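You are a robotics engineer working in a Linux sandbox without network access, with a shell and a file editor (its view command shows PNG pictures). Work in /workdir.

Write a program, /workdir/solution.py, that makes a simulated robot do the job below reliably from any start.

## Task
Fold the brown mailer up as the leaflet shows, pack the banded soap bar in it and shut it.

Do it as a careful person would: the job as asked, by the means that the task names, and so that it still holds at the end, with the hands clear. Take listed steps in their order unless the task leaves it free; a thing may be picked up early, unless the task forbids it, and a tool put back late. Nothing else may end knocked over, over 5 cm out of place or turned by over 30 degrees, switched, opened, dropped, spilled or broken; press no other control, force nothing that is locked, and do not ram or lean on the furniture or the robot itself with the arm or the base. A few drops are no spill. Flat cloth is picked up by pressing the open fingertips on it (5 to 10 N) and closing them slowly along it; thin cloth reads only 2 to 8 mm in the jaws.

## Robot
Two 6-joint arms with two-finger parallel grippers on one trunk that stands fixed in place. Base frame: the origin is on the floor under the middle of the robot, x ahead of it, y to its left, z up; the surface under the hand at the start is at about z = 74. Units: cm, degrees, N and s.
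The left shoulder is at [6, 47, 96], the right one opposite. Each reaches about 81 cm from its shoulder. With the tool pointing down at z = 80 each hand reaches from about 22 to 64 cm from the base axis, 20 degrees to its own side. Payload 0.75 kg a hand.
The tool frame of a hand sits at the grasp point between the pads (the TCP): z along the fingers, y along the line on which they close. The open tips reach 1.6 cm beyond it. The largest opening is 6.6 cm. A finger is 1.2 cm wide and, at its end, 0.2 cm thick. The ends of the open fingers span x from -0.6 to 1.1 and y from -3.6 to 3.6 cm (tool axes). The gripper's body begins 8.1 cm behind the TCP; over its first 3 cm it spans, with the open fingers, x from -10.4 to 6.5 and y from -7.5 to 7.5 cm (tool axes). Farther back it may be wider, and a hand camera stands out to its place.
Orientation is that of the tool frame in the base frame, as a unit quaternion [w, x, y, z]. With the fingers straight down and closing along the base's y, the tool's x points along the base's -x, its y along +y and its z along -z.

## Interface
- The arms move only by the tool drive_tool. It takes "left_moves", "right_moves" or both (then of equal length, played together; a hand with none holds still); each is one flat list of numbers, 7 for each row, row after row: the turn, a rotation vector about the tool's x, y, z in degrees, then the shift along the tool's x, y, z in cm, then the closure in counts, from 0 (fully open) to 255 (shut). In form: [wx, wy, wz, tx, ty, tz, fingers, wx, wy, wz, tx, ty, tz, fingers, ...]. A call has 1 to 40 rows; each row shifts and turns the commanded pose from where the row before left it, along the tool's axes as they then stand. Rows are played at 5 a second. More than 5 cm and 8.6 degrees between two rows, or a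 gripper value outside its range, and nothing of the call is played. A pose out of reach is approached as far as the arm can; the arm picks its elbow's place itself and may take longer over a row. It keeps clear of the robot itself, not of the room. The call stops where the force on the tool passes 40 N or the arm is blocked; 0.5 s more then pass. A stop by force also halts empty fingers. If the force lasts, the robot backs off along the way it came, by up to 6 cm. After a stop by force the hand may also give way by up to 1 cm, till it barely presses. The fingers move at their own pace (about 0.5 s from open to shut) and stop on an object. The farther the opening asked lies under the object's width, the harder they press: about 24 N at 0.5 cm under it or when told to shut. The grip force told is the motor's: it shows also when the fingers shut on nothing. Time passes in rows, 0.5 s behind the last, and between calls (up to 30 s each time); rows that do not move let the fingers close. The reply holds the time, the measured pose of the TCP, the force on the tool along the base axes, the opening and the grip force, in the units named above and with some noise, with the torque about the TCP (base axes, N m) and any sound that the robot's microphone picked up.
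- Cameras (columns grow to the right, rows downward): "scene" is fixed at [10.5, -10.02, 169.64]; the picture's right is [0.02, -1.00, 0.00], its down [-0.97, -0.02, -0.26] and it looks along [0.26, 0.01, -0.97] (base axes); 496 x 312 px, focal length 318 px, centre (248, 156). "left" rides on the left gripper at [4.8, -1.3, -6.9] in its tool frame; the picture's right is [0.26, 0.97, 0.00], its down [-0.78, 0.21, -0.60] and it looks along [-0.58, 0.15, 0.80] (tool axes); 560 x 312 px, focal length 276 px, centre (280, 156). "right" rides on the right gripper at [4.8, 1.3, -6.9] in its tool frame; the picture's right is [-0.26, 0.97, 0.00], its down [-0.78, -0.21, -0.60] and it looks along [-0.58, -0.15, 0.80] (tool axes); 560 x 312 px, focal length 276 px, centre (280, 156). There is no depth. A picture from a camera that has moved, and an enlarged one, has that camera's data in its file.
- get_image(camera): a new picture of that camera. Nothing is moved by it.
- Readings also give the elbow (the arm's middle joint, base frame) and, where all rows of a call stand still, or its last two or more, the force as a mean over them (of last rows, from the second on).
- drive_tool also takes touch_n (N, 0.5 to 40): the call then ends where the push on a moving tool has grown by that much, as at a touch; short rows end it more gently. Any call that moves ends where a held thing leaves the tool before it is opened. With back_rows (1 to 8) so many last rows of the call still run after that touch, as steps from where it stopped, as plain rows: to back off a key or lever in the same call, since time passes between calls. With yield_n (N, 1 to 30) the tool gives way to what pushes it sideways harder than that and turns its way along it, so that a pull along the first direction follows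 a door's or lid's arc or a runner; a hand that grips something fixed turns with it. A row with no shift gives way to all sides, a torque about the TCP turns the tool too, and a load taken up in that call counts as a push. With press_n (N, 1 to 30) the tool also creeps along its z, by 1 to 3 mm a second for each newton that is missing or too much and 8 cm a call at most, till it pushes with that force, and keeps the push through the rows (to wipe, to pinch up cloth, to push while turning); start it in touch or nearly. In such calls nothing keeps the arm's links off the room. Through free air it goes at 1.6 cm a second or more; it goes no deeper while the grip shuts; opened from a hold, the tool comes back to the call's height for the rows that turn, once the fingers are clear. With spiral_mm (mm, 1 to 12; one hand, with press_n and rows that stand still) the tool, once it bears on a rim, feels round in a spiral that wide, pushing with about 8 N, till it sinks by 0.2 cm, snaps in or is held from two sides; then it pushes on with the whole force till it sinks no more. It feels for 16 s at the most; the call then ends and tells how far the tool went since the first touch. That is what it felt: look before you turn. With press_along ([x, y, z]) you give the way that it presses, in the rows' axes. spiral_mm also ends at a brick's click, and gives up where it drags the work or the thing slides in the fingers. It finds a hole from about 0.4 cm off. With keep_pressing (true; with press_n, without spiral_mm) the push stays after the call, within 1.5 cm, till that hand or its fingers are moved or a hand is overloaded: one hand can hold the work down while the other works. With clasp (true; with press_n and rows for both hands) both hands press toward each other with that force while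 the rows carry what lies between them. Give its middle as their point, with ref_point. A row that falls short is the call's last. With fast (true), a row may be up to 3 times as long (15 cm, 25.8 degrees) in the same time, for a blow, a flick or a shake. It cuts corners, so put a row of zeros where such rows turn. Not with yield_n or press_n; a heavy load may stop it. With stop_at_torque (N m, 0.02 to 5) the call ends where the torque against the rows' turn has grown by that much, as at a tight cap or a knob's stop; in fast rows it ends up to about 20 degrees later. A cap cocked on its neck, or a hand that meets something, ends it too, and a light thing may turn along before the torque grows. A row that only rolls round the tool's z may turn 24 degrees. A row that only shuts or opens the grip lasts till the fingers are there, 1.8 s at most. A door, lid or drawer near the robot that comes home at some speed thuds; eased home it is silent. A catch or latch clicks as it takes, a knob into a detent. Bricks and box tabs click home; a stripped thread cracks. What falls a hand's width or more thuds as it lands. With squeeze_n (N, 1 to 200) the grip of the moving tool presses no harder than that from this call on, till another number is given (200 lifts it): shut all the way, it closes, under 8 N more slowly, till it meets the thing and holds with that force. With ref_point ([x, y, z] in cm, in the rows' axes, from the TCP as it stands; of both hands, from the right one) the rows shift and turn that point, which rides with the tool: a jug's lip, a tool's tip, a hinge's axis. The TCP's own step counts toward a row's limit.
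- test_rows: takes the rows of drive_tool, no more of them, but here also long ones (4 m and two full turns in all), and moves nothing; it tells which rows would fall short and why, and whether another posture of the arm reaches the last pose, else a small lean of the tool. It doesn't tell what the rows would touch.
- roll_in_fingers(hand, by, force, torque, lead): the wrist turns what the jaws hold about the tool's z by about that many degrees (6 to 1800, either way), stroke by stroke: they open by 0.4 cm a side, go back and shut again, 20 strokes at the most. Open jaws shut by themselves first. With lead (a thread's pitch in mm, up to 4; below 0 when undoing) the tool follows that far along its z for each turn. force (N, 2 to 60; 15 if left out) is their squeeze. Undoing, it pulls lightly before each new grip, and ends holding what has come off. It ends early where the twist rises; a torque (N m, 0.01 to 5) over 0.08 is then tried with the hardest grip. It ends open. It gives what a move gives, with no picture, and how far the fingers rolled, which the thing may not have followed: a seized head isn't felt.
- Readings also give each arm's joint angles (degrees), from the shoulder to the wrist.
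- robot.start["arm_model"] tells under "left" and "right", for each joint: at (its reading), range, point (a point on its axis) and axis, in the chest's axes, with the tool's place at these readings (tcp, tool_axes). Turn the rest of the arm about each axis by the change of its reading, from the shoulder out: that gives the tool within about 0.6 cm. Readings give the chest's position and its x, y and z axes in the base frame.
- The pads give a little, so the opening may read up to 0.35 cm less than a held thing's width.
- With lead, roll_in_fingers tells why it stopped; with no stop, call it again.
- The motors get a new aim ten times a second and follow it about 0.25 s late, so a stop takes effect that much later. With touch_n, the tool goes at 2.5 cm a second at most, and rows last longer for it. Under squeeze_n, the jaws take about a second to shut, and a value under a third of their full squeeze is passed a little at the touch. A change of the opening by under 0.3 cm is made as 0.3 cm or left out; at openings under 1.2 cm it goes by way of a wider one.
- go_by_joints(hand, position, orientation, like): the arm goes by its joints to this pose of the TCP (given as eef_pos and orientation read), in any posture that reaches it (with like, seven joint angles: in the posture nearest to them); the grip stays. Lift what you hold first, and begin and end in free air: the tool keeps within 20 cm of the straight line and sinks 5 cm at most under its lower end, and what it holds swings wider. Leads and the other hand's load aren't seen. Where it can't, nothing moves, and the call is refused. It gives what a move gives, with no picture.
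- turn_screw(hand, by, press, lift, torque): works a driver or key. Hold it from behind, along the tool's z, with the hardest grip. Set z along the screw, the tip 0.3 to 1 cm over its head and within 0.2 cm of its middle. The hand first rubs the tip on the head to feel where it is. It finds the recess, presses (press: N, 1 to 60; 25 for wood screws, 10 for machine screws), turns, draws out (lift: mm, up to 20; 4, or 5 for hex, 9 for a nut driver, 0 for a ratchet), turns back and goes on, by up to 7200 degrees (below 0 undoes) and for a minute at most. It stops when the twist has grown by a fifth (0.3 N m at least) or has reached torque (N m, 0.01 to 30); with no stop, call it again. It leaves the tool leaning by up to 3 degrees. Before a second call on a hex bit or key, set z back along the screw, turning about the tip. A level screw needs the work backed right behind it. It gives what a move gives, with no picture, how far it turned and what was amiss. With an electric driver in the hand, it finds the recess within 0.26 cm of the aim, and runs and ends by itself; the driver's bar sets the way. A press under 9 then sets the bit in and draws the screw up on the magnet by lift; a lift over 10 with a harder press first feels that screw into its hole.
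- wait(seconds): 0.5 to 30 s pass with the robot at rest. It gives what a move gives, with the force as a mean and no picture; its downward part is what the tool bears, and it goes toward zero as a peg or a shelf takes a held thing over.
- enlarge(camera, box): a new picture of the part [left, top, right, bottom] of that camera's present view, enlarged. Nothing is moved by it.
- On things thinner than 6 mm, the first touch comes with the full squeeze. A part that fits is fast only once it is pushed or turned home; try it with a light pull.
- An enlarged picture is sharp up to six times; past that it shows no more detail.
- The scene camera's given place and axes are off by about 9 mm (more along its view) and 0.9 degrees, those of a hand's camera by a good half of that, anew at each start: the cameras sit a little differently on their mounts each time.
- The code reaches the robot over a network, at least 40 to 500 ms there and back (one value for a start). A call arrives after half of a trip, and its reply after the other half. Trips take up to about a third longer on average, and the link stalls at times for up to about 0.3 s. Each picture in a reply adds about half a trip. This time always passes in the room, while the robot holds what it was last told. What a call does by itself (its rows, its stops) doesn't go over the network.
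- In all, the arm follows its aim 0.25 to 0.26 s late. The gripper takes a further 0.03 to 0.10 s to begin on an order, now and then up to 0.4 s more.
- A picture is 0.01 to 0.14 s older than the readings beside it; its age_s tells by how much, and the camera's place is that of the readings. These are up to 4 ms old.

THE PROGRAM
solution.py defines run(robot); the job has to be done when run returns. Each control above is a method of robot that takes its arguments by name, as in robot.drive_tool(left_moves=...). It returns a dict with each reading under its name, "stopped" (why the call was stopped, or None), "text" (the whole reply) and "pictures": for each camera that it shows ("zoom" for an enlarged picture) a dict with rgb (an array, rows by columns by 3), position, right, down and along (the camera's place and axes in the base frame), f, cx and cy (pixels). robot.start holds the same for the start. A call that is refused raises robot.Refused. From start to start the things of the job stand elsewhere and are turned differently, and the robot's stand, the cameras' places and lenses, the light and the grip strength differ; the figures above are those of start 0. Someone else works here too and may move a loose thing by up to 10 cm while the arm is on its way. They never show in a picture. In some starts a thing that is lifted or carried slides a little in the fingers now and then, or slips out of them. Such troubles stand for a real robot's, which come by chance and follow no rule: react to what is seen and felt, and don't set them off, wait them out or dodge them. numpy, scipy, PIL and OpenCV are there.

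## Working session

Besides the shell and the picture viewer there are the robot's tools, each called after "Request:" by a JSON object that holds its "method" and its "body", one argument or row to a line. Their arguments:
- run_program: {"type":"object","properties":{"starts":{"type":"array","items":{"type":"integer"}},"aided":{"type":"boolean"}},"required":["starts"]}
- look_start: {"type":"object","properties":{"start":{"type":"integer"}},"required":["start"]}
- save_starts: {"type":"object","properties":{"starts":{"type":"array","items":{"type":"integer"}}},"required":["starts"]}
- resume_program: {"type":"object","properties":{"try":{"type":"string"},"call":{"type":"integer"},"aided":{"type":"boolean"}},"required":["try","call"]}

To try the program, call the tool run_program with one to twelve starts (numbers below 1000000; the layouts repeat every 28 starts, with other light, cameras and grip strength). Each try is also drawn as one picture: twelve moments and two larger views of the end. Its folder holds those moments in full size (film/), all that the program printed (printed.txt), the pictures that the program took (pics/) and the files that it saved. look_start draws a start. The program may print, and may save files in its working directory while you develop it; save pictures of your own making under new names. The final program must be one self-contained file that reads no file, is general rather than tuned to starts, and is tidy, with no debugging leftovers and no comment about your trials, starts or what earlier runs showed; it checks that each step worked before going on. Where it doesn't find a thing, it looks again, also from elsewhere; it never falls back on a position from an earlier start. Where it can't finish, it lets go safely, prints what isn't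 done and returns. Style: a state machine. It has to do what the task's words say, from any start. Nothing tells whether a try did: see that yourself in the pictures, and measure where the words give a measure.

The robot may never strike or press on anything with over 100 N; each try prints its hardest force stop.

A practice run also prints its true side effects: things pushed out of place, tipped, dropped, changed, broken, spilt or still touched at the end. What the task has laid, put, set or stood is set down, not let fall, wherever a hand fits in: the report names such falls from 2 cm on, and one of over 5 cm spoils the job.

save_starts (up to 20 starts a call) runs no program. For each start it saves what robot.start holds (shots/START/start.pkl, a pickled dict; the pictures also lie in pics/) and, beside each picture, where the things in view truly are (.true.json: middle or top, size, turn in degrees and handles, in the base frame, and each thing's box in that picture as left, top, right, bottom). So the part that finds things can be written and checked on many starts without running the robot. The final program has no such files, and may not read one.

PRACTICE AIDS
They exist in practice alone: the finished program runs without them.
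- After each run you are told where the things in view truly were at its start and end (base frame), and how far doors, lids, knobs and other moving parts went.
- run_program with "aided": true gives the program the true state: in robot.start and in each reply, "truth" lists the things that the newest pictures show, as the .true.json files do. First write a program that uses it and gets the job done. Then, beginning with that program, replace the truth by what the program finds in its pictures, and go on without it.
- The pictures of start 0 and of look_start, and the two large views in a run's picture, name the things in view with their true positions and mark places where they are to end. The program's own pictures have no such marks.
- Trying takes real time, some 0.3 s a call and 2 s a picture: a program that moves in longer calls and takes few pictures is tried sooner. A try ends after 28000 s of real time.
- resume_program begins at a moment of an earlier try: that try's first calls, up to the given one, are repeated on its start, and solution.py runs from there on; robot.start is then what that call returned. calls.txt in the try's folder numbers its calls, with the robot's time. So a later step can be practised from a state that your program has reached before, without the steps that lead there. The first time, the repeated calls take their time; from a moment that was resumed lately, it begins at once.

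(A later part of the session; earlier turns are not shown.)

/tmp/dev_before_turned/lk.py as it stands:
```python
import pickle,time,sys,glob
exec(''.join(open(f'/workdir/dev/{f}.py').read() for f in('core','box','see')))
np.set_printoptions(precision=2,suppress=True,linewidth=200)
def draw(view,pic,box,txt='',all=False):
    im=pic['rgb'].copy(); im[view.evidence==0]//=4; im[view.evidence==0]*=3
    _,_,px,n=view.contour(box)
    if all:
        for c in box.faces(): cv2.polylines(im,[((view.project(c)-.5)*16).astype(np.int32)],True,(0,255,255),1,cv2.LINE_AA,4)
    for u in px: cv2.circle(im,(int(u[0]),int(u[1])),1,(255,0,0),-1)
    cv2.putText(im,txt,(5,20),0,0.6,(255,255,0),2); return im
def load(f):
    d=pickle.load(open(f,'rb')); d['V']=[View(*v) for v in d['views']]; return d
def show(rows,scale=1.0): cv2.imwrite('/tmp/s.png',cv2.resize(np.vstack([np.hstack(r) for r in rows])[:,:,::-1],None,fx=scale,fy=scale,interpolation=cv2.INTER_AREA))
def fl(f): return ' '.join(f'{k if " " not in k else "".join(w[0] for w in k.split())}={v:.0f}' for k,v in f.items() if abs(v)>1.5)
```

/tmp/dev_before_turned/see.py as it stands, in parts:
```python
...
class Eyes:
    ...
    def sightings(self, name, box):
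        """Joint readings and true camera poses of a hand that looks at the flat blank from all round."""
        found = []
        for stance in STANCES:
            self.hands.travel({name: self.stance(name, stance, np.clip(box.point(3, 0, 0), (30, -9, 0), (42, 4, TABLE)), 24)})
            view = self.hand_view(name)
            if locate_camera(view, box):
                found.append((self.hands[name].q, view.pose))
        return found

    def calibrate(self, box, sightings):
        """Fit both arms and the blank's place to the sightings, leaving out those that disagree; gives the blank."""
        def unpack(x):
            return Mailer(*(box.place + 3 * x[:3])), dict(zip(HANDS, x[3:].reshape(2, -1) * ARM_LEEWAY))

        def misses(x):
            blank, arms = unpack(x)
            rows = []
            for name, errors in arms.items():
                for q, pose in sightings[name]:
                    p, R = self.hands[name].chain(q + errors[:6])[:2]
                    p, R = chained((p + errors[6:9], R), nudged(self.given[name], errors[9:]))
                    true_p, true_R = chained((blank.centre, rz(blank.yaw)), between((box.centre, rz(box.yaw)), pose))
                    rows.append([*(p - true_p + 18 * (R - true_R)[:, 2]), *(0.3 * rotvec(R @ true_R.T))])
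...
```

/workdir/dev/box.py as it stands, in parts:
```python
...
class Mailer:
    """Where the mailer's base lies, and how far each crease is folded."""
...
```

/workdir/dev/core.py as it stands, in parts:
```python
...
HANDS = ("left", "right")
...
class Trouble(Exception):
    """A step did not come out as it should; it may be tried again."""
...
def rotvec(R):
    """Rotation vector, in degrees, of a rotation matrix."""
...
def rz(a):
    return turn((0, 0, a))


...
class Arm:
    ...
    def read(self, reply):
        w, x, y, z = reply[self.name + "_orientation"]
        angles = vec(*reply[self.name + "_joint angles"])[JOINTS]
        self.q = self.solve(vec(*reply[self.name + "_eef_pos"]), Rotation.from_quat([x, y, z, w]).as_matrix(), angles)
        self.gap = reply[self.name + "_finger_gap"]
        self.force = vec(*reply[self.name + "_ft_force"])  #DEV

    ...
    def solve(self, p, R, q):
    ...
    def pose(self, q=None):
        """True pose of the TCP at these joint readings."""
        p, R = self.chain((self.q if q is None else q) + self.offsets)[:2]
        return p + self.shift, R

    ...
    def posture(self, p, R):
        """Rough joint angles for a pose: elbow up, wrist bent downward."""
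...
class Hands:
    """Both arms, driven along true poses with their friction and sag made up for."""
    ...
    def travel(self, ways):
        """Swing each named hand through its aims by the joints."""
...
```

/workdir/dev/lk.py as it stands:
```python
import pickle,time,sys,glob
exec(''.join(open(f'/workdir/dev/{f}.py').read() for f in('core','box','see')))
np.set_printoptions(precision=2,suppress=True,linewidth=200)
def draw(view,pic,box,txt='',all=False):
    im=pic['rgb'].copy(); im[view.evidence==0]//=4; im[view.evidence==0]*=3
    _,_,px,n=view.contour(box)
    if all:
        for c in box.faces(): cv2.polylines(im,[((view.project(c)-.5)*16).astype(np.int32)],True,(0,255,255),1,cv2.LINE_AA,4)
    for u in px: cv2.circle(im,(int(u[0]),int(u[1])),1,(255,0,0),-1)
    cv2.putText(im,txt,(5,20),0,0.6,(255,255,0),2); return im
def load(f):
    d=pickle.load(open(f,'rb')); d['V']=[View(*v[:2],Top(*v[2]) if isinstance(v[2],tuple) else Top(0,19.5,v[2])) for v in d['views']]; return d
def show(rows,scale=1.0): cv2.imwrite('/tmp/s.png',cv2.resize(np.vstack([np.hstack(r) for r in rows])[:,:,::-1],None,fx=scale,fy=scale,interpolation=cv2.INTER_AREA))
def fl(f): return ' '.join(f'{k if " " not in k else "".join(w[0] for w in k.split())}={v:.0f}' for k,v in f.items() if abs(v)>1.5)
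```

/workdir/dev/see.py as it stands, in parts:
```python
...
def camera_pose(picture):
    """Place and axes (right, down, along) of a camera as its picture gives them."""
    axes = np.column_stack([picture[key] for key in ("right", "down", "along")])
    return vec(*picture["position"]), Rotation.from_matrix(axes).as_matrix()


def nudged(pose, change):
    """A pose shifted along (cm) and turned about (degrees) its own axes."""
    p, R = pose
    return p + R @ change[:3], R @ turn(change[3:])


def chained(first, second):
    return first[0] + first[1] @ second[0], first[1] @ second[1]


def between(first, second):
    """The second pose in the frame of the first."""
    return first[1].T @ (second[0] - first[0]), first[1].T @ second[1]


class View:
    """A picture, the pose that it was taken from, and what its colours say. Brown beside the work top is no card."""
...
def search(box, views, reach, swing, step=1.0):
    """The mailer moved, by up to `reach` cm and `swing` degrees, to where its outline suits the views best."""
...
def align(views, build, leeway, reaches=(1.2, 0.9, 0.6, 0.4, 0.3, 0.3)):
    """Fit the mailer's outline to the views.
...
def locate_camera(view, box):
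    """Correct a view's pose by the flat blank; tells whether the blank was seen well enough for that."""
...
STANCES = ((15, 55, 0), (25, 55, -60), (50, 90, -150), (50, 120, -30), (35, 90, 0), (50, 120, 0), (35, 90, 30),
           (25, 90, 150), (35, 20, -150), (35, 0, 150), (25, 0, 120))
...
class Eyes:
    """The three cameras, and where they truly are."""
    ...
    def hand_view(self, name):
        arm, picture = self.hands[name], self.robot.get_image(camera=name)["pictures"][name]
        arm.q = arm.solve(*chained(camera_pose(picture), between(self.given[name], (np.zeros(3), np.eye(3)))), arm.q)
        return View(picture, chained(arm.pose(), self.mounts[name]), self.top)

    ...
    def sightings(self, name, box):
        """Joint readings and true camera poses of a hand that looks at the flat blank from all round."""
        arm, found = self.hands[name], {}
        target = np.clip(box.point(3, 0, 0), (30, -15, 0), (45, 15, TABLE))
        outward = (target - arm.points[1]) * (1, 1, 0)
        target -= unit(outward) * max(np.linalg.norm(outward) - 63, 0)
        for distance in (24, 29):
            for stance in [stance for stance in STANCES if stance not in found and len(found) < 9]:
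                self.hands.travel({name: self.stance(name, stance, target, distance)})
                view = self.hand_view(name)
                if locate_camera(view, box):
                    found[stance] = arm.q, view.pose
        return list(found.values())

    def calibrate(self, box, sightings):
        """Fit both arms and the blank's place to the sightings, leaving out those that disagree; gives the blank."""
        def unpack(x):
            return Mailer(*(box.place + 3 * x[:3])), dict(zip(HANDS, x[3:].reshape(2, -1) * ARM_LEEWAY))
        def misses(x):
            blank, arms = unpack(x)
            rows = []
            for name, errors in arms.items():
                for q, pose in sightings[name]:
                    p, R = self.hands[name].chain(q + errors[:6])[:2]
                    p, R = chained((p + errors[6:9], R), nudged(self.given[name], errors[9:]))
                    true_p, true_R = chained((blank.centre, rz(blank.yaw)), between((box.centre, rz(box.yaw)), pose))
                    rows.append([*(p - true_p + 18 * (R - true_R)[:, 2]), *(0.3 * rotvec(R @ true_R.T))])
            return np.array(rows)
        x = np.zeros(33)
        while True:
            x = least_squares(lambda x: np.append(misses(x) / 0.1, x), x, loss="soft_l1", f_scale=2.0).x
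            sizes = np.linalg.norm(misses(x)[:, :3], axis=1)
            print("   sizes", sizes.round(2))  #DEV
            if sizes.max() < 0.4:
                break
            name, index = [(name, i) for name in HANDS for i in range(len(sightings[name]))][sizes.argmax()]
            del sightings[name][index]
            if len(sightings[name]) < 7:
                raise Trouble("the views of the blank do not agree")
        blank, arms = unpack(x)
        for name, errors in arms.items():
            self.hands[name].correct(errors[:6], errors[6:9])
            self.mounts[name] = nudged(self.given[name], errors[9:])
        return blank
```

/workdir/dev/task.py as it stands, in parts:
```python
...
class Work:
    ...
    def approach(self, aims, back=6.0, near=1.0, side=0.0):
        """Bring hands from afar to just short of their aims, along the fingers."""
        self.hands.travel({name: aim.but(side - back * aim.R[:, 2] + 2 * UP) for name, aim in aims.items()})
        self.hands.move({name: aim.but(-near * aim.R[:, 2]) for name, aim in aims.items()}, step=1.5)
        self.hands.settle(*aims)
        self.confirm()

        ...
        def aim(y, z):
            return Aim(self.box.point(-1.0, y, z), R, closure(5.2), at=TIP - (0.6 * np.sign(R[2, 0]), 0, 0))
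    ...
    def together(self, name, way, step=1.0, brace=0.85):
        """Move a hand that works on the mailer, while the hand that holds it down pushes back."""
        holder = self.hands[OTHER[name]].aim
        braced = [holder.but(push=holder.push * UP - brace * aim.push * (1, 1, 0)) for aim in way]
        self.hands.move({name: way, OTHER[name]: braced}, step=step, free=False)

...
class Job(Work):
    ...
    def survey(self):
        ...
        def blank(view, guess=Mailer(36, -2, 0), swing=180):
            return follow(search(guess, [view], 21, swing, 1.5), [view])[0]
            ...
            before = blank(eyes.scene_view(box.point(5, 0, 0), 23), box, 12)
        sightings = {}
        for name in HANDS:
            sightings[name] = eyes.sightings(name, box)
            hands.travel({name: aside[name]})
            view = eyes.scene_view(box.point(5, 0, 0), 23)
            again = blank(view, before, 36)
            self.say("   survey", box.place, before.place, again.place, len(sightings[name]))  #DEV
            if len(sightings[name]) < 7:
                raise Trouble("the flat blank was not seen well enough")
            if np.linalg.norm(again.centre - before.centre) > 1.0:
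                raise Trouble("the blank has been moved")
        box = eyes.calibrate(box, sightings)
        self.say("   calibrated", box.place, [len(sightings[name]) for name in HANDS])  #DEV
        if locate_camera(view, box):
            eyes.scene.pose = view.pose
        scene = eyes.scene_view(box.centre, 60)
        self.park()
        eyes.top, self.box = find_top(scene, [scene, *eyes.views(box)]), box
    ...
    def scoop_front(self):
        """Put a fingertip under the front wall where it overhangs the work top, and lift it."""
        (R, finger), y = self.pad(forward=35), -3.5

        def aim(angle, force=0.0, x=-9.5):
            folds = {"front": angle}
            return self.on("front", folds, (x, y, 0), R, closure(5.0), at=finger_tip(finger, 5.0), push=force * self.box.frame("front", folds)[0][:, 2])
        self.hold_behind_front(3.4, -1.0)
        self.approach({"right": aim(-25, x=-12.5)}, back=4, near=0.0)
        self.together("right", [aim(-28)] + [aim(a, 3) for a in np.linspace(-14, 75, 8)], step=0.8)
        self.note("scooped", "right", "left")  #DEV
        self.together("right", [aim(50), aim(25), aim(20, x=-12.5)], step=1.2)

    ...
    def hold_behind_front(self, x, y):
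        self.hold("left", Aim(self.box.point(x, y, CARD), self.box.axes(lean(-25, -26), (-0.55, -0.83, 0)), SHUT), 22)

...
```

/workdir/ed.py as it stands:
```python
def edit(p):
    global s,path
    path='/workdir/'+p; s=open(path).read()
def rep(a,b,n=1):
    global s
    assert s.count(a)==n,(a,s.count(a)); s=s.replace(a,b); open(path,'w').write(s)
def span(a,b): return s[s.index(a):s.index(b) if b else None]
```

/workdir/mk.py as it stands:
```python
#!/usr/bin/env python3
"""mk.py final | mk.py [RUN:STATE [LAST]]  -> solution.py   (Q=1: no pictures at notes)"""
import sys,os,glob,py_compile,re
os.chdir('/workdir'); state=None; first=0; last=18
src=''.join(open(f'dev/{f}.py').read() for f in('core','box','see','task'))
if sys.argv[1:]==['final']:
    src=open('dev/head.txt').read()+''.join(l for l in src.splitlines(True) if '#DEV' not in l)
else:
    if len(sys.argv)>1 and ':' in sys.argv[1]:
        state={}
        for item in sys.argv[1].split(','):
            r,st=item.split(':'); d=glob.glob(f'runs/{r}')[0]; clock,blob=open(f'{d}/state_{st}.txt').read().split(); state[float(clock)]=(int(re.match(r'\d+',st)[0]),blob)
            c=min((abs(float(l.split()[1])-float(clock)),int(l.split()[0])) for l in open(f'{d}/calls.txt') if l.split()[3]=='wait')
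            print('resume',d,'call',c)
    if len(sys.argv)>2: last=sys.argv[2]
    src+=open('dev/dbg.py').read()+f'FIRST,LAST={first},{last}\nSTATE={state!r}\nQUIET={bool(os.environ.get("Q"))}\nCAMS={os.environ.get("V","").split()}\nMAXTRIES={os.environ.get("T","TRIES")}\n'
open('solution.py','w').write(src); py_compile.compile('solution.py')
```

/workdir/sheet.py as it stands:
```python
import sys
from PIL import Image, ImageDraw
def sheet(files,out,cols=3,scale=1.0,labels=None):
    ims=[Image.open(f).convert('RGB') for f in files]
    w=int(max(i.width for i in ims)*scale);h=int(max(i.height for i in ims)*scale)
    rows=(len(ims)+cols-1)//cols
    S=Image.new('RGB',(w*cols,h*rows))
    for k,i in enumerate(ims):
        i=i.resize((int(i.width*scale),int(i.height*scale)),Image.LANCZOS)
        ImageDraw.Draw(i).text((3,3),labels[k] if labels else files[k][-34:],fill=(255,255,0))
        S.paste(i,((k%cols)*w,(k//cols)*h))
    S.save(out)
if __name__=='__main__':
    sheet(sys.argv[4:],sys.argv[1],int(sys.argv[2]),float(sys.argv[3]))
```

View /tmp/s.png

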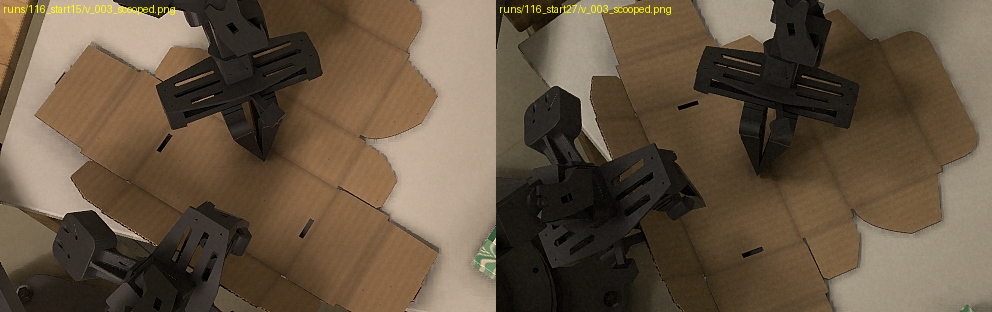

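```bash
cd /workdir; cat > /tmp/e.py <<'EOF'
exec(open('/workdir/ed.py').read()); edit('dev/task.py')
rep('''        self.hold_behind_front(3.4, -1.0)
        self.approach({"right": aim(-25, x=-12.5)}, back=4, near=0.0)
        self.together("right", [aim(-28)] + [aim(a, 3) for a in np.linspace(-14, 75, 8)], step=0.8)''','''        self.hold_behind_front(0.0, -2.0)
        self.approach({"right": aim(-15, x=-12.0)}, back=4, near=0.0)
        self.together("right", [aim(-26)] + [aim(a, 3) for a in np.linspace(-14, 72, 8)], step=0.8)''')
EOF
python3 /tmp/e.py; LAY=15 ./mock.py "range(1,3)"; cat > /tmp/t15.py <<'EOF'
import json
exec(open('/workdir/dev/lk.py').read())
from PIL import Image
def pic(f):
    d=json.load(open(f[:-4]+'.json')); d['rgb']=np.array(Image.open(f).convert('RGB')); return d
run=sys.argv[1]; box=Mailer(*eval(sys.argv[2])); ims=[]
fs=sorted(glob.glob(f'{run}/pics/*_left.png'))[1:]
z=sorted(glob.glob(f'{run}/pics/*_zoom.png'))[1]
for f in [f for f in fs if f<z]:
    p=pic(f); v=View(p,camera_pose(p)); p0=v.pose
    seeming = search(box, [v], 6, 12); back = rz(box.yaw - seeming.yaw)
    guess = box.centre + back @ (v.pose[0] - seeming.centre), back @ v.pose[1]
    _, met, seen = align([v], lambda x: (box, [nudged(guess, x)]), [1.5] * 3 + [3] * 3, (1.5, 1.2, 0.9, 0.6, 0.4, 0.3, 0.2, 0.2))
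    d=between(p0,v.pose); print(f[-12:],met,seen,seeming.place-box.place,d[0],rotvec(d[1]))
    ims.append(draw(v,p,box,f'{f[-12:-9]} {met}/{seen}'))
while len(ims)%3: ims.append(ims[0]*0)
show([ims[i:i+3] for i in range(0,len(ims),3)],0.8)
EOF
python3 /tmp/t15.py runs/116_start15 "44.73,6.77,27.12"
```

```text
1 lift the front wall
  approach:72<drag:164 lr  r.lean[ -2. -11.] 
2 fold the front wall up
rows 280
005_left.png 117 120 [-4.  3.  0.] [-2.17  1.31 -0.33] [-0.05 -2.28 -3.74]
007_left.png 132 135 [-2.  2.  0.] [-2.7  -0.17 -1.47] [ 3.04 -1.74 -3.23]
010_left.png 0 97 [ 3. -1. -8.] [0.29 5.31 2.25] [ 5.97  1.8  -5.01]
013_left.png 72 81 [-6.  4. -4.] [-2.43  1.52 -1.21] [-1.55 -3.66 -3.02]
015_left.png 86 121 [ -6.   5. -12.] [-4.29 -0.39  0.78] [-6.97  2.78 -4.46]
018_left.png 91 107 [-5.  4. -4.] [-1.33  1.79 -0.55] [-4.04 -2.33 -1.93]
020_left.png 99 134 [-6.  1.  4.] [0.97 3.26 0.84] [-1.86 -0.77 -0.73]
023_left.png 59 107 [-4.  3. -4.] [ 2.49 -2.51 -1.23] [-1.24  3.47  0.41]
025_left.png 103 107 [0. 2. 4.] [-0.23 -1.62 -1.6 ] [0.91 3.42 0.31]
028_left.png 89 92 [-1.  3. -4.] [ 0.76 -0.5  -0.21] [-1.97  2.06 -0.64]
030_left.png 85 118 [ -1.   5. -12.] [0.12 1.39 0.76] [-0.71  3.58 -2.01]
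```

View /tmp/s.png

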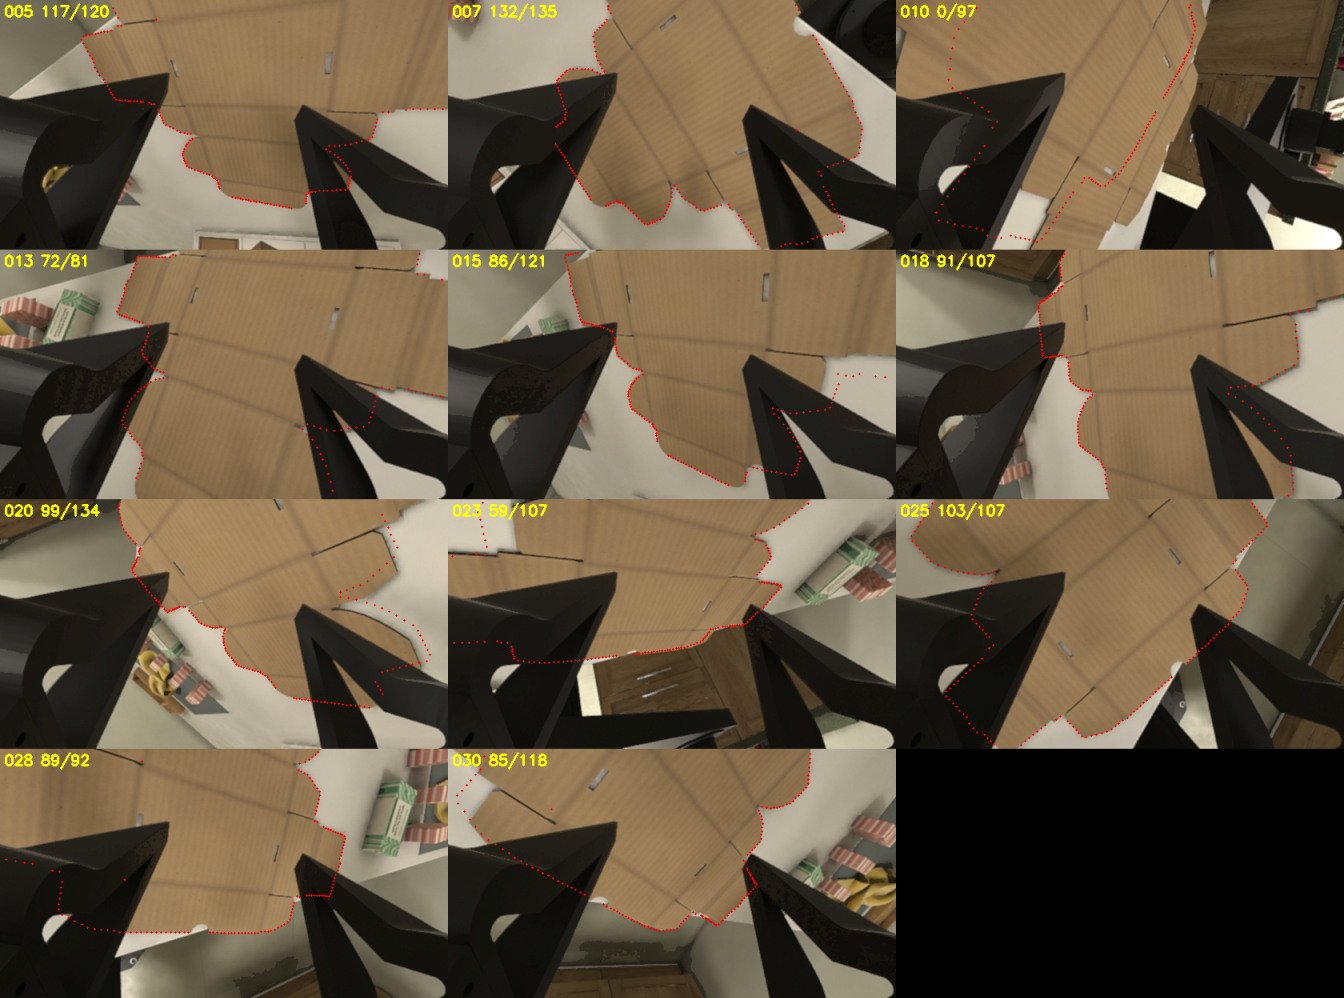

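```bash
cd /workdir; cat > /tmp/e.py <<'EOF'
exec(open('/workdir/ed.py').read()); edit('dev/see.py')
rep('''        """Joint readings and true camera poses of a hand that looks at the flat blank from all round."""
        arm, found = self.hands[name], {}''','''        """Joint readings and views of a hand that looks at the flat blank from all round."""
        arm, found = self.hands[name], []''')
rep('''        for distance in (24, 29):
            for stance in [stance for stance in STANCES if stance not in found and len(found) < 9]:
                self.hands.travel({name: self.stance(name, stance, target, distance)})
                view = self.hand_view(name)
                if locate_camera(view, box):
                    found[stance] = arm.q, view.pose
        return list(found.values())

    def calibrate(self, box, sightings):
        """Fit both arms and the blank's place to the sightings, leaving out those that disagree; gives the blank."""
''','''        for stance in STANCES:
            self.hands.travel({name: self.stance(name, stance, target, 24)})
            view = self.hand_view(name)
            found.append((arm.q, view))
        return found

    def calibrate(self, box, sightings):
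        """Learn from the sightings how the arms are off, roughly at first and then closely; gives the blank."""
        for least in (3, 7):
            poses = {name: [(q, view.pose) for q, view in sightings[name] if locate_camera(view, box)] for name in HANDS}
            box = self.adjust(box, poses, least)
            print("   located", [len(poses[name]) for name in HANDS], box.place)  #DEV
            for name in HANDS:
                for q, view in sightings[name]:
                    view.pose = chained(self.hands[name].pose(q), self.mounts[name])
        return box

    def adjust(self, box, poses, least):
        """Fit both arms and the blank's place to joint readings and true camera poses, leaving out those that disagree."""
''')
rep("for q, pose in sightings[name]:","for q, pose in poses[name]:")
rep('''        while True:
            x = least''','''        while True:
            if min(map(len, poses.values())) < least:
                raise Trouble("the flat blank was not seen well enough")
            x = least''')
rep('''for i in range(len(sightings[name]))][sizes.argmax()]
            del sightings[name][index]
            if len(sightings[name]) < 7:
                raise Trouble("the views of the blank do not agree")
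''','''for i in range(len(poses[name]))][sizes.argmax()]
            del poses[name][index]
''')
rep("(1.5, 1.2, 0.9, 0.6, 0.4, 0.3, 0.2, 0.2)","(2.0, 1.6, 1.2, 1.2, 0.9, 0.6, 0.4, 0.3, 0.2, 0.2)")
edit('dev/task.py')
rep('''            if len(sightings[name]) < 7:
                raise Trouble("the flat blank was not seen well enough")
''','')
EOF
python3 /tmp/e.py; cat > /tmp/t16.py <<'EOF'
import json
exec(open('/workdir/dev/lk.py').read())
from PIL import Image
def pic(f):
    d=json.load(open(f[:-4]+'.json')); d['rgb']=np.array(Image.open(f).convert('RGB')); return d
run=sys.argv[1]; box=Mailer(*eval(sys.argv[2]))
class Rob: start=pickle.load(open(f'/workdir/shots/{run.split("start")[1]}/start.pkl','rb'))
H=Hands(Rob()); E=Eyes(Rob(),H); S={}
for name in HANDS:
    S[name]=[]
    for f in sorted(glob.glob(f'{run}/pics/*_{name}.png'))[1:12]:
        p=pic(f); pose=chained(camera_pose(p), between(E.given[name], (np.zeros(3), np.eye(3)))); a=H[name]
        S[name].append((a.solve(*pose,a.posture(*pose)),View(p,camera_pose(p))))
t=time.time(); E.calibrate(box,S); print(time.time()-t)
for name in HANDS: print(H[name].offsets,H[name].shift)
EOF
python3 /tmp/t16.py runs/116_start15 "44.73,6.77,27.12"; python3 /tmp/t16.py runs/116_start27 "39.08,7.92,34.8"
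```

```text
   sizes [0.11 0.06 0.17 0.38 0.13 1.32 0.11 0.23 1.12 0.1  0.04 0.16 0.06 0.02 0.04 0.08 0.04 0.03 0.04]
   sizes [0.16 0.1  0.17 0.28 0.16 0.12 0.25 1.07 0.1  0.04 0.15 0.06 0.02 0.04 0.08 0.03 0.03 0.04]
   sizes [0.06 0.1  0.14 0.32 0.12 0.04 0.29 0.1  0.04 0.16 0.06 0.02 0.04 0.08 0.04 0.03 0.04]
   located [7, 10] [43.24  6.82 25.94]
   sizes [0.13 0.05 0.09 0.03 0.02 0.12 0.05 0.19 0.08 0.09 0.09 0.09 0.13 0.07 0.02 0.04 0.07 0.1  0.06 0.08]
   located [9, 11] [43.22  6.62 26.25]
8.582497835159302
[-0.26 -0.04 -0.21  2.28 -3.71 -0.94] [-0.07 -0.06 -0.04]
[-0.36  0.07  0.21 -1.94 -0.82 -3.35] [0.07 0.06 0.05]
   sizes [0.06 0.04 0.08 0.06 0.05 0.08 0.04 0.11 0.13 0.31 0.44 0.12 0.13 0.09 0.11 0.17 0.17 0.07 0.14]
   sizes [0.06 0.04 0.07 0.06 0.05 0.08 0.04 0.11 0.1  0.33 0.07 0.1  0.05 0.09 0.2  0.16 0.06 0.11]
   located [8, 10] [39.43  8.   34.78]
   sizes [0.06 0.04 0.08 0.06 0.05 0.07 0.03 0.12 0.13 0.09 0.18 0.09 0.13 0.03 0.08 0.11 0.14 0.08 0.14]
   located [8, 11] [39.44  7.91 34.78]
7.659074783325195
[ 0.3  -0.14 -0.13 -1.4  -1.01  1.57] [-0.77  0.12 -0.08]
[-0.62 -0.03 -0.04  2.7   2.31 -1.29] [ 0.77 -0.12  0.  ]
```

```bash
cd /workdir; T=3 ./mk.py
```

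```text
(no output)
```

Request:
{"method": "run_program", "body": {
  "starts": [15,27],
  "aided": true
}}

```text
start 15: the program ran to its end; ended at 465 s after 236 calls; force stops 0; side effects: none; picture: runs/117_start15/film.png
truly, at the start (base frame, cm): brown mailer middle [42.1, 7.3, 74.1], turned -63.0 degrees; banded soap bar middle [62.3, -13.3, 75.5], turned 25.0 degrees; brown mailer inside top [42.5, 7.5, 74.3], turned -63.0 degrees; brown mailer left outer wall middle [36.9, 17.7, 74.1], turned to -0.0 degrees (shut 90.0, open 0.0); brown mailer left wall top middle [35.5, 20.4, 74.1], turned to -0.0 degrees (shut 90.0, open 0.0); brown mailer left front ear middle [30.4, 13.4, 74.1], turned to -0.0 degrees (shut 90.0, open 0.0); brown mailer left back ear middle [44.2, 20.4, 74.1], turned to 0.0 degrees (shut 90.0, open 0.0); brown mailer left inner wall middle [34.1, 23.1, 74.1], turned to -0.0 degrees (shut 90.0, open 0.0); brown mailer front wall middle [35.1, 3.8, 74.1], turned to 0.0 degrees (shut 90.0, open 0.0); brown mailer back wall middle [49.2, 10.9, 74.1], turned to -0.0 degrees (shut 90.0, open 0.0); brown mailer left lid wing middle [51.7, 23.1, 74.1], turned to 0.0 degrees (shut 90.0, open 0.0); brown mailer lid middle [56.1, 14.4, 74.1], turned to -0.0 degrees (shut 90.0, open 0.0); brown mailer right outer wall middle [47.4, -3.0, 74.1], turned to -0.0 degrees (shut 90.0, open 0.0); brown mailer right front ear middle [40.1, -5.8, 74.1], turned to -0.0 degrees (shut 90.0, open 0.0); brown mailer right back ear middle [53.9, 1.3, 74.1], turned to 0.0 degrees (shut 90.0, open 0.0); brown mailer right wall top middle [48.8, -5.8, 74.1], turned to -0.0 degrees (shut 90.0, open 0.0)
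truly, at the end (base frame, cm): brown mailer middle [37.5, 1.8, 74.2], turned -48.0 degrees; banded soap bar middle [62.3, -13.3, 75.5], turned 25.0 degrees; brown mailer inside top [37.8, 2.1, 74.3], turned -48.0 degrees; brown mailer left lid wing middle [37.2, 14.5, 84.2], turned to 0.0 degrees (shut 90.0, open 0.0); brown mailer right front ear middle [40.4, -9.9, 76.7], turned to -0.6 degrees (shut 90.0, open 0.0); brown mailer front wall middle [33.3, -1.9, 76.8], turned to 81.0 degrees (shut 90.0, open 0.0); brown mailer tuck flap middle [45.2, 8.7, 91.2], turned to 1.4 degrees (shut 90.0, open 0.0); brown mailer left back ear middle [34.8, 13.8, 76.6], turned to -0.0 degrees (shut 90.0, open 0.0); brown mailer right lid wing middle [50.2, 0.2, 84.2], turned to -7.1 degrees (shut 90.0, open 0.0); brown mailer lid middle [43.6, 7.3, 84.2], turned to 0.8 degrees (shut 90.0, open 0.0); brown mailer left inner wall middle [25.7, 15.0, 74.2], turned to -0.0 degrees (shut 90.0, open 0.0); brown mailer right outer wall middle [45.2, -6.9, 74.2], turned to -0.0 degrees (shut 90.0, open 0.0); brown mailer left wall top middle [27.7, 12.8, 74.2], turned to 0.0 degrees (shut 90.0, open 0.0); brown mailer left front ear middle [26.2, 6.1, 76.7], turned to -0.6 degrees (shut 90.0, open 0.0); brown mailer right wall top middle [47.2, -9.2, 74.2], turned to 0.8 degrees (shut 90.0, open 0.0); brown mailer right back ear middle [49.0, -2.3, 76.6], turned to -0.1 degrees (shut 90.0, open 0.0)
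truly, parts that move: brown mailer left outer wall turns from 90 (shut) to 0 (open) degrees: -0 at the start, -0 to 0.4 on the way, 0.4 at the end; brown mailer left wall top turns from 90 (shut) to 0 (open) degrees: -0 at the start, -0 to 0.1 on the way, 0 at the end; brown mailer left front ear turns from 90 (shut) to 0 (open) degrees: -0 at the start, -11.2 to -0 on the way, -0.6 at the end; brown mailer left back ear turns from 90 (shut) to 0 (open) degrees: 0 at the start, 0 to 0 on the way, -0 at the end; brown mailer left inner wall turns from 90 (shut) to 0 (open) degrees: -0 at the start, -0 to -0 on the way, -0 at the end; brown mailer front wall turns from 90 (shut) to 0 (open) degrees: 0 at the start, 0 to 140.1 on the way, 81 at the end; brown mailer back wall turns from 90 (shut) to 0 (open) degrees: -0 at the start, -0 to 116.4 on the way, 72.4 at the end; brown mailer left lid wing turns from 90 (shut) to 0 (open) degrees: 0 at the start, 0 to 0 on the way, 0 at the end
   sizes [0.37 0.07 0.21 1.94 0.32 1.   0.14 0.16 0.38 0.09 0.11 0.14 0.05 0.05 0.04 0.13 0.06 0.03 0.06]
   sizes [0.25 0.07 0.13 0.21 1.18 0.1  0.18 0.36 0.09 0.11 0.14 0.04 0.04 0.04 0.13 0.06 0.03 0.06]
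   sizes [0.18 0.11 0.1  0.17 0.09 0.19 0.32 0.09 0.11 0.13 0.04 0.04 0.05 0.13 0.06 0.03 0.06]
   located [7, 10] [43.28  6.82 25.96]
   sizes [0.12 0.03 0.07 0.03 0.04 0.11 0.07 0.23 0.05 0.08 0.05 0.06 0.12 0.07 0.04 0.05 0.07 0.07 0.05 0.07]
   located [9, 11] [43.2   6.62 26.29]
crease the back wall: the left hand does not reach [33.7  3.6 77.8]
crease the back wall: the left hand does not reach [33.7  3.5 77.8]
crease the back wall: the left hand does not reach [33.7  3.6 77.8]

start 27: the program ran to its end; ended at 377 s after 208 calls; force stops 0; side effects: none; picture: runs/117_start27/film.png
truly, at the start (base frame, cm): brown mailer middle [39.6, 7.7, 74.1], turned -55.0 degrees; banded soap bar middle [64.4, -12.1, 75.5], turned -128.0 degrees; brown mailer inside top [40.0, 7.9, 74.3], turned -55.0 degrees; brown mailer left outer wall middle [33.0, 17.2, 74.1], turned to -0.0 degrees (shut 90.0, open 0.0); brown mailer left wall top middle [31.2, 19.7, 74.1], turned to -0.0 degrees (shut 90.0, open 0.0); brown mailer left front ear middle [27.1, 12.1, 74.1], turned to -0.0 degrees (shut 90.0, open 0.0); brown mailer left inner wall middle [29.5, 22.2, 74.1], turned to -0.0 degrees (shut 90.0, open 0.0); brown mailer left back ear middle [39.9, 20.9, 74.1], turned to 0.0 degrees (shut 90.0, open 0.0); brown mailer front wall middle [33.2, 3.2, 74.1], turned to 0.0 degrees (shut 90.0, open 0.0); brown mailer back wall middle [46.1, 12.2, 74.1], turned to -0.0 degrees (shut 90.0, open 0.0); brown mailer left lid wing middle [47.0, 24.6, 74.1], turned to 0.0 degrees (shut 90.0, open 0.0); brown mailer lid middle [52.5, 16.6, 74.1], turned to -0.0 degrees (shut 90.0, open 0.0); brown mailer right front ear middle [39.4, -5.6, 74.1],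 turned to -0.0 degrees (shut 90.0, open 0.0); brown mailer right outer wall middle [46.2, -1.8, 74.1], turned to -0.0 degrees (shut 90.0, open 0.0); brown mailer right back ear middle [52.1, 3.3, 74.1], turned to 0.0 degrees (shut 90.0, open 0.0); brown mailer right wall top middle [48.0, -4.4, 74.1], turned to -0.0 degrees (shut 90.0, open 0.0)
truly, at the end (base frame, cm): brown mailer middle [35.6, 0.0, 74.2], turned -35.0 degrees; banded soap bar middle [64.4, -12.1, 75.5], turned -128.0 degrees; brown mailer inside top [35.8, 0.3, 74.3], turned -35.0 degrees; brown mailer left lid wing middle [33.3, 13.4, 83.7], turned to 0.0 degrees (shut 90.0, open 0.0); brown mailer tuck flap middle [43.3, 10.8, 90.0], turned to -16.2 degrees (shut 90.0, open 0.0); brown mailer front wall middle [32.3, -4.6, 76.8], turned to 79.7 degrees (shut 90.0, open 0.0); brown mailer right front ear middle [41.1, -10.8, 76.7], turned to -0.7 degrees (shut 90.0, open 0.0); brown mailer lid middle [41.2, 7.8, 83.7], turned to 1.1 degrees (shut 90.0, open 0.0); brown mailer left back ear middle [30.5, 11.3, 76.5], turned to 0.1 degrees (shut 90.0, open 0.0); brown mailer right lid wing middle [49.1, 2.2, 83.7], turned to 1.3 degrees (shut 90.0, open 0.0); brown mailer left front ear middle [23.6, 1.6, 76.7], turned to -0.7 degrees (shut 90.0, open 0.0); brown mailer right outer wall middle [45.1, -6.8, 74.1], turned to -0.0 degrees (shut 90.0, open 0.0); brown mailer back wall middle [39.3, 5.1, 76.6], turned to 64.4 degrees (shut 90.0, open 0.0); brown mailer right wall top middle [47.6, -8.5, 74.2], turned to 1.3 degrees (shut 90.0, open 0.0); brown mailer right back ear middle [48.0, -1.1, 76.5], turned to -1.1 degrees (shut 90.0, open 0.0); brown mailer right inner wall middle [50.0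, -10.3, 74.3], turned to 0.7 degrees (shut 90.0, open 0.0)
truly, parts that move: brown mailer left outer wall turns from 90 (shut) to 0 (open) degrees: -0 at the start, -0.1 to 0.4 on the way, 0.4 at the end; brown mailer left wall top turns from 90 (shut) to 0 (open) degrees: -0 at the start, -0 to 0.1 on the way, 0.1 at the end; brown mailer left front ear turns from 90 (shut) to 0 (open) degrees: -0 at the start, -9.9 to -0 on the way, -0.7 at the end; brown mailer left inner wall turns from 90 (shut) to 0 (open) degrees: -0 at the start, -0 to -0 on the way, -0 at the end; brown mailer left back ear turns from 90 (shut) to 0 (open) degrees: 0 at the start, 0 to 0.1 on the way, 0.1 at the end; brown mailer front wall turns from 90 (shut) to 0 (open) degrees: 0 at the start, 0 to 139.5 on the way, 79.7 at the end; brown mailer back wall turns from 90 (shut) to 0 (open) degrees: -0 at the start, -0 to 120.3 on the way, 64.4 at the end; brown mailer left lid wing turns from 90 (shut) to 0 (open) degrees: 0 at the start, 0 to 0 on the way, 0 at the end
   sizes [0.06 0.09 0.07 0.07 0.04 0.07 0.06 0.1  0.18 0.24 0.43 0.13 0.12 0.1  0.1  0.15 0.13 0.08 0.16]
   sizes [0.06 0.09 0.07 0.07 0.04 0.07 0.06 0.1  0.15 0.27 0.1  0.09 0.06 0.07 0.19 0.11 0.07 0.13]
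   located [8, 10] [39.48  7.95 34.75]
   sizes [0.07 0.09 0.06 0.07 0.05 0.07 0.05 0.11 0.11 0.09 0.16 0.12 0.12 0.03 0.07 0.1  0.12 0.08 0.15]
   located [8, 11] [39.49  7.87 34.74]
crease the back wall: a pose was out of reach
crease the back wall: a pose was out of reach
crease the back wall: a pose was out of reach
```

```bash
cd /workdir; for s in 15 27; do cat runs/117_start$s/out.txt | cut -c1-250 | grep -v -E "confirm|survey" | head -24; done; python3 sheet.py /tmp/s.png 3 0.85 $(ls runs/117_start15/v_*.png | head -6) $(ls runs/117_start27/v_*.png | head -6)
```

```text
== 0 find the flat mailer 
   calibrated [43.2   6.62 26.29] [11, 11]
   frame off [ 1.1  -0.68 -0.71]
   top Top(angle=45, near=24.5, left=-2.25)
[1] look 116s [43.3  6.6 26.3] fit 0.99  | off [ 0.1  0.  -0. ]  
== 1 lift the front wall 
[2] look 154s [41.2  3.9 27.7] fit 0.99  | off [0.1 0.  0.4]  
  .3 scooped r miss [-0.  -0.1 -0.3] F [-2 -2 -3] gap 5.09 l miss [0.3 0.2 0.6] F [ 0 -1 24] gap 0.0 | [ 0.1 -0.3  0.6]  front=68
[4] look 202s [41.4  3.7 27.7] fit 0.99 front=34 | off [0.  0.  0.4]  
== 2 fold the front wall up 
  .5 swept r miss [-0.2 -0.4 -0. ] F [-8 -8  5] gap 2.69 | [ 0.3 -0.3  0.6]  front=140 Lfe=-11 Rfe=-11
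[6] look 246s [41.5  3.6 28.2] fit 0.99 front=81 | off [ 0.  -0.  -0.1]  
== 3 raise the back wall 
  .7 half l miss [-0.1 -0.   0. ] F [-6  1  1] gap 6.6 | [ 0.3 -0.5 -1.9]  back=26 front=81
  .8 143 l miss [ 0.2  0.3 -0.3] F [ 1 -2 -2] gap 6.6 | [-3.  -2.2 13.1]  front=81 lid=7 Rw=-9
[9] look 345s [38.7  1.2 40.6] fit 0.87 back=76 front=82 | off [ 0.  -0.   0.3]  Rw+7
== 4 crease the back wall 
TROUBLE crease the back wall the left hand does not reach [33.7  3.6 77.8]
  .10 trouble  | [-0.  -0.1  0.7]  back=74 front=89
[11] look 386s [38.6  1.1 40.8] fit 0.89 back=75 front=81 Rbe=-7 | off [-0.  -0.  -0.5]  Rw+7
== 4 crease the back wall (try 1)
TROUBLE crease the back wall the left hand does not reach [33.7  3.5 77.8]
  .12 trouble  | [-0.1  0.1  0.5]  back=73 front=89
[13] look 428s [38.6  1.2 40.9] fit 0.91 back=74 front=81 | off [ 0.  -0.1 -0.4]  Rw+7
== 0 find the flat mailer 
   calibrated [39.49  7.87 34.74] [11, 11]
   frame off [-0.11  0.17 -0.26]
   top Top(angle=45, near=24.5, left=-0.75)
[1] look 102s [39.5  7.9 34.7] fit 0.98  | off [ 0.  0. -0.]  
== 1 lift the front wall 
[2] look 127s [40.6  4.2 29. ] fit 0.98  | off [ 0.1 -0.   0.3]  
  .3 scooped r miss [-0.2 -0.1 -0.3] F [-6 -8 -2] gap 5.07 l miss [0.3 0.2 0.5] F [-3  2 23] gap 0.0 | [ 0.1 -0.2 -0.3]  front=65
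[4] look 167s [40.7  4.2 29.1] fit 0.99 front=31 | off [0.  0.  0.4]  
== 2 fold the front wall up 
  .5 swept r miss [-0.2 -0.3 -0.1] F [ -9 -11   6] gap 2.67 | [ 0.2 -0.2  0.6]  front=140 Lfe=-10 Rfe=-10
[6] look 207s [40.8  4.2 29.7] fit 0.98 front=80 | off [ 0.1  0.  -0. ]  
== 3 raise the back wall 
  .7 half l miss [-0.1 -0.1  0. ] F [-1  0  0] gap 6.59 | [ 0.2 -0.3 -2. ]  back=26 front=80
  .8 143 l miss [ 0.3 -1.1  1.7] F [  5 -10   8] gap 6.59 q [ 52  21 117 114  26 -63] dq [ 0.3 -0.9 -1.3 -0.   0.6 -0.5] | [-5.5 -3.9 25. ] TILT 1 back=120 front=80 Ro=-3 Rt=3 tuck=-34
[9] look 294s [35.5  0.1 54.6] fit 0.83 back=67 front=80 lid=-6 | off [ 0.1 -0.1 -0.2]  lid-7 tuck+16
== 4 crease the back wall 
   !! 304.2 {'left hand out of reach, approached as far as the arm can': "row 6 (row 6: the arm would meet the robot's body; short by 1.3 cm and 0.0 degrees)"}
TROUBLE crease the back wall a pose was out of reach
  .10 trouble  | [-0.1  0.1  0.2]  back=64 front=80
[11] look 322s [35.5  0.1 54.5] fit 0.83 back=67 front=80 lid=-6 | off [ 0.  -0.1 -0.2]  lid-7 tuck+16
== 4 crease the back wall (try 1)
   !! 332.0 {'left hand out of reach, approached as far as the arm can': "row 5 (row 5: the arm would meet the robot's body; short by 0.7 cm and 0.0 degrees)"}
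TROUBLE crease the back wall a pose was out of reach
```

View /tmp/s.png

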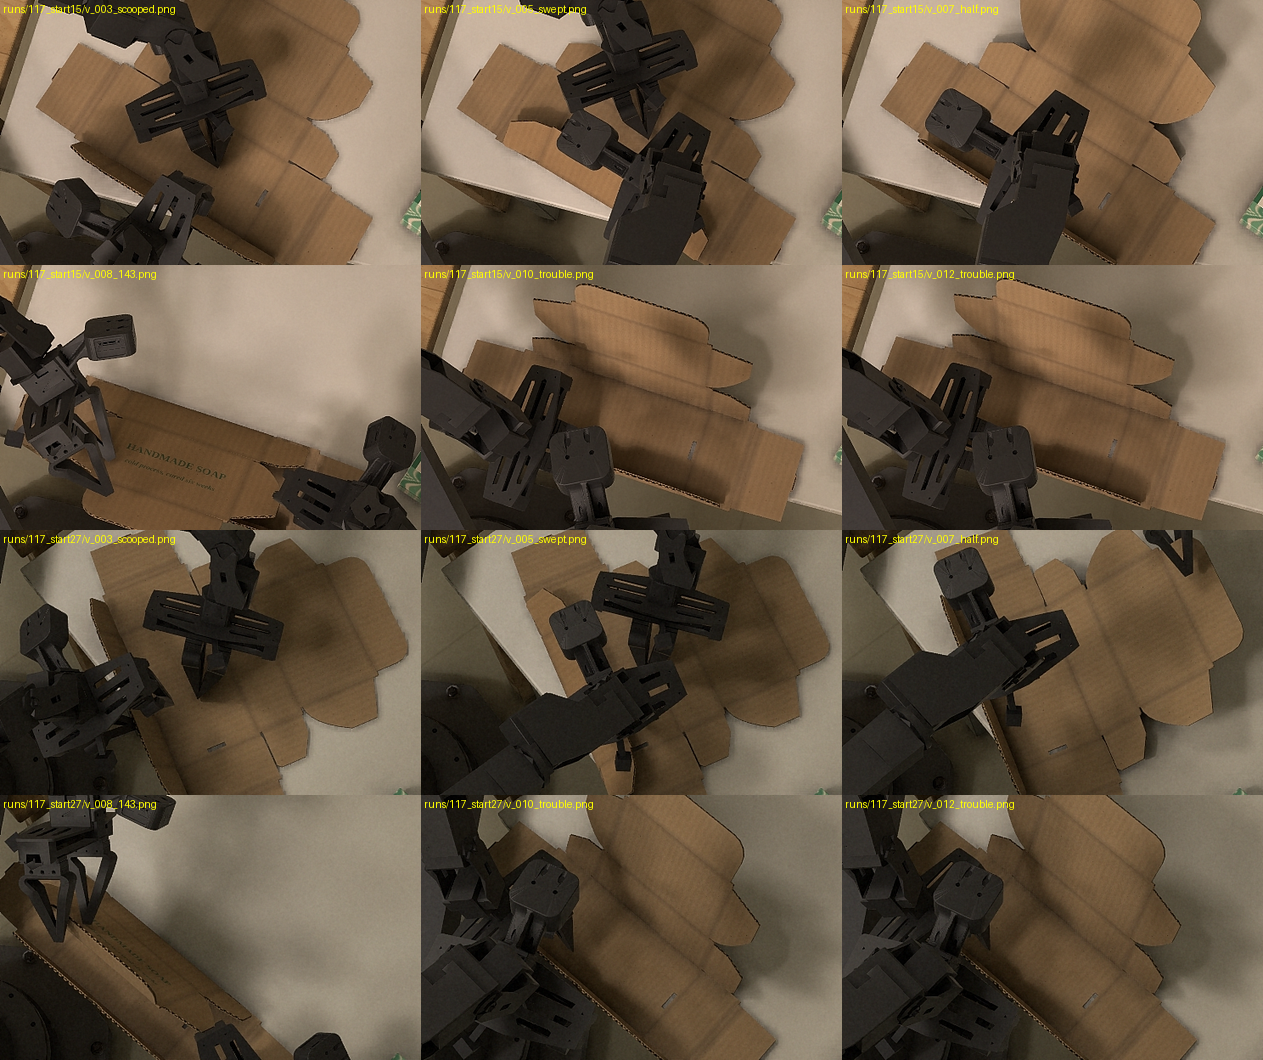

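```bash
cd /workdir; for d in runs/106* runs/115_start3; do echo $(basename $d) $(grep -A6 "^== 3" $d/out.txt | grep "^\[" | head -1 | cut -c1-70) '<-' $(grep -B1 "^== 3" $d/out.txt | head -1 | cut -c14-40) ; grep -B1 "^== 5" $d/out.txt | head -1 | cut -c1-90;  done
```

```text
106_start11 [7] look 399s [36.3 -3.3 8.6] fit 0.92 back=81 front=78 | off [-0. - <- [36.1 -2.6 11. ] fit 0.98
[8] look 452s [35.9 -3.6  9.7] fit 0.85 back=95 front=69 Lbe=-19 Rbe=-18 | off [-0.  -0.  
106_start12 [13] look 559s [35.8 0.1 11. ] fit 0.99 back=77 front=80 lid=6 | off <- s [36.1 0.6 12. ] fit 0.98
[14] look 615s [35.5  0.1 12.2] fit 0.97 back=90 front=74 Lbe=-17 lid=6 Rbe=-16 | off [ 0.
106_start18 [6] look 352s [35.8 -4.4 10.7] fit 0.93 back=76 front=79 lid=5 | off [ <- [36. -3.4 12.6] fit 0.97
[7] look 404s [35.6 -4.6 11.4] fit 0.92 back=89 front=67 Lbe=-15 lid=9 Rbe=-14 | off [-0. 
106_start19 [6] look 405s [35.8 -3.6 6.8] fit 0.96 back=77 front=80 lid=6 | off [ <- [35.8 -2.9 9.8] fit 0.98
[7] look 462s [35.4 -3.9  7.9] fit 0.95 back=88 front=80 Lbe=-13 lid=5 Rbe=-14 | off [ 0.2
106_start20 [5] look 256s [35.5 2.7 9.9] fit 0.99 front=80 | off [0. 0.1 0.3] <- [36.1 2.2 14.1] fit 0.99
[7] look 395s [35.2  1.8  8.5] fit 0.94 back=88 front=80 Lbe=-14 lid=7 Rbe=-13 | off [ 0. 
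106_start21 [7] look 357s [35.5 0.7 9. ] fit 0.89 back=80 front=78 | off [0.2 0. <- [35.5 1.2 10.4] fit 0.96
[8] look 406s [35.2  0.4 10.1] fit 0.94 back=90 front=78 Lbe=-13 lid=4 Rbe=-13 | off [0.1 
106_start22 [5] look 290s [35.7 0.7 8.3] fit 0.89 back=80 front=79 | off [ 0.1 <- [35.7 1.3 9.4] fit 0.99
[6] look 339s [35.   0.5 10.2] fit 0.98 back=88 front=80 Lbe=-12 lid=4 Rbe=-13 | off [ 0.1
106_start23 [5] look 311s [35.7 1.1 7.7] fit 0.94 back=76 front=79 lid=8 | off [ <- [35.8 1.9 10. ] fit 0.98
[6] look 363s [35.2  0.9  9.3] fit 0.94 back=87 front=79 Lbe=-13 lid=8 Rbe=-11 | off [-0. 
106_start24 <-
106_start25 [9] look 498s [35.6 1.3 6.9] fit 0.96 back=76 front=81 lid=5 | off [ <- [35.6 1.6 9.7] fit 1.00
[10] look 552s [35.1  1.1  8.2] fit 0.95 back=90 front=77 Lbe=-18 lid=5 Rbe=-18 | off [ 0.
106_start26 [11] look 523s [35.6 0.6 10.7] fit 0.96 back=77 front=81 lid=4 | off <- s [35.8 1.2 11.8] fit 0.97
[12] look 572s [35.   0.4 12.8] fit 0.95 back=89 front=80 Lbe=-14 Rbe=-14 | off [0.  0.  0
106_start7 [6] look 390s [34.9 -3.8 9.1] fit 0.97 back=78 front=81 lid=6 | off [ <- [34.8 -3.1 10.7] fit 0.98
[7] look 448s [34.5 -4.1 10.4] fit 0.95 back=89 front=72 Lbe=-18 lid=7 Rbe=-17 | off [-0. 
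115_start3 [6] look 364s [35.8 1.5 6.2] fit 0.84 back=75 front=98 lid=9 | off [ <- [36. 1.7 7.6] fit 0.99
[7] look 417s [35.4  1.1  7.6] fit 0.81 back=89 front=89 Lbe=-14 lid=6 Rbe=-14 | off [ 0. 
```

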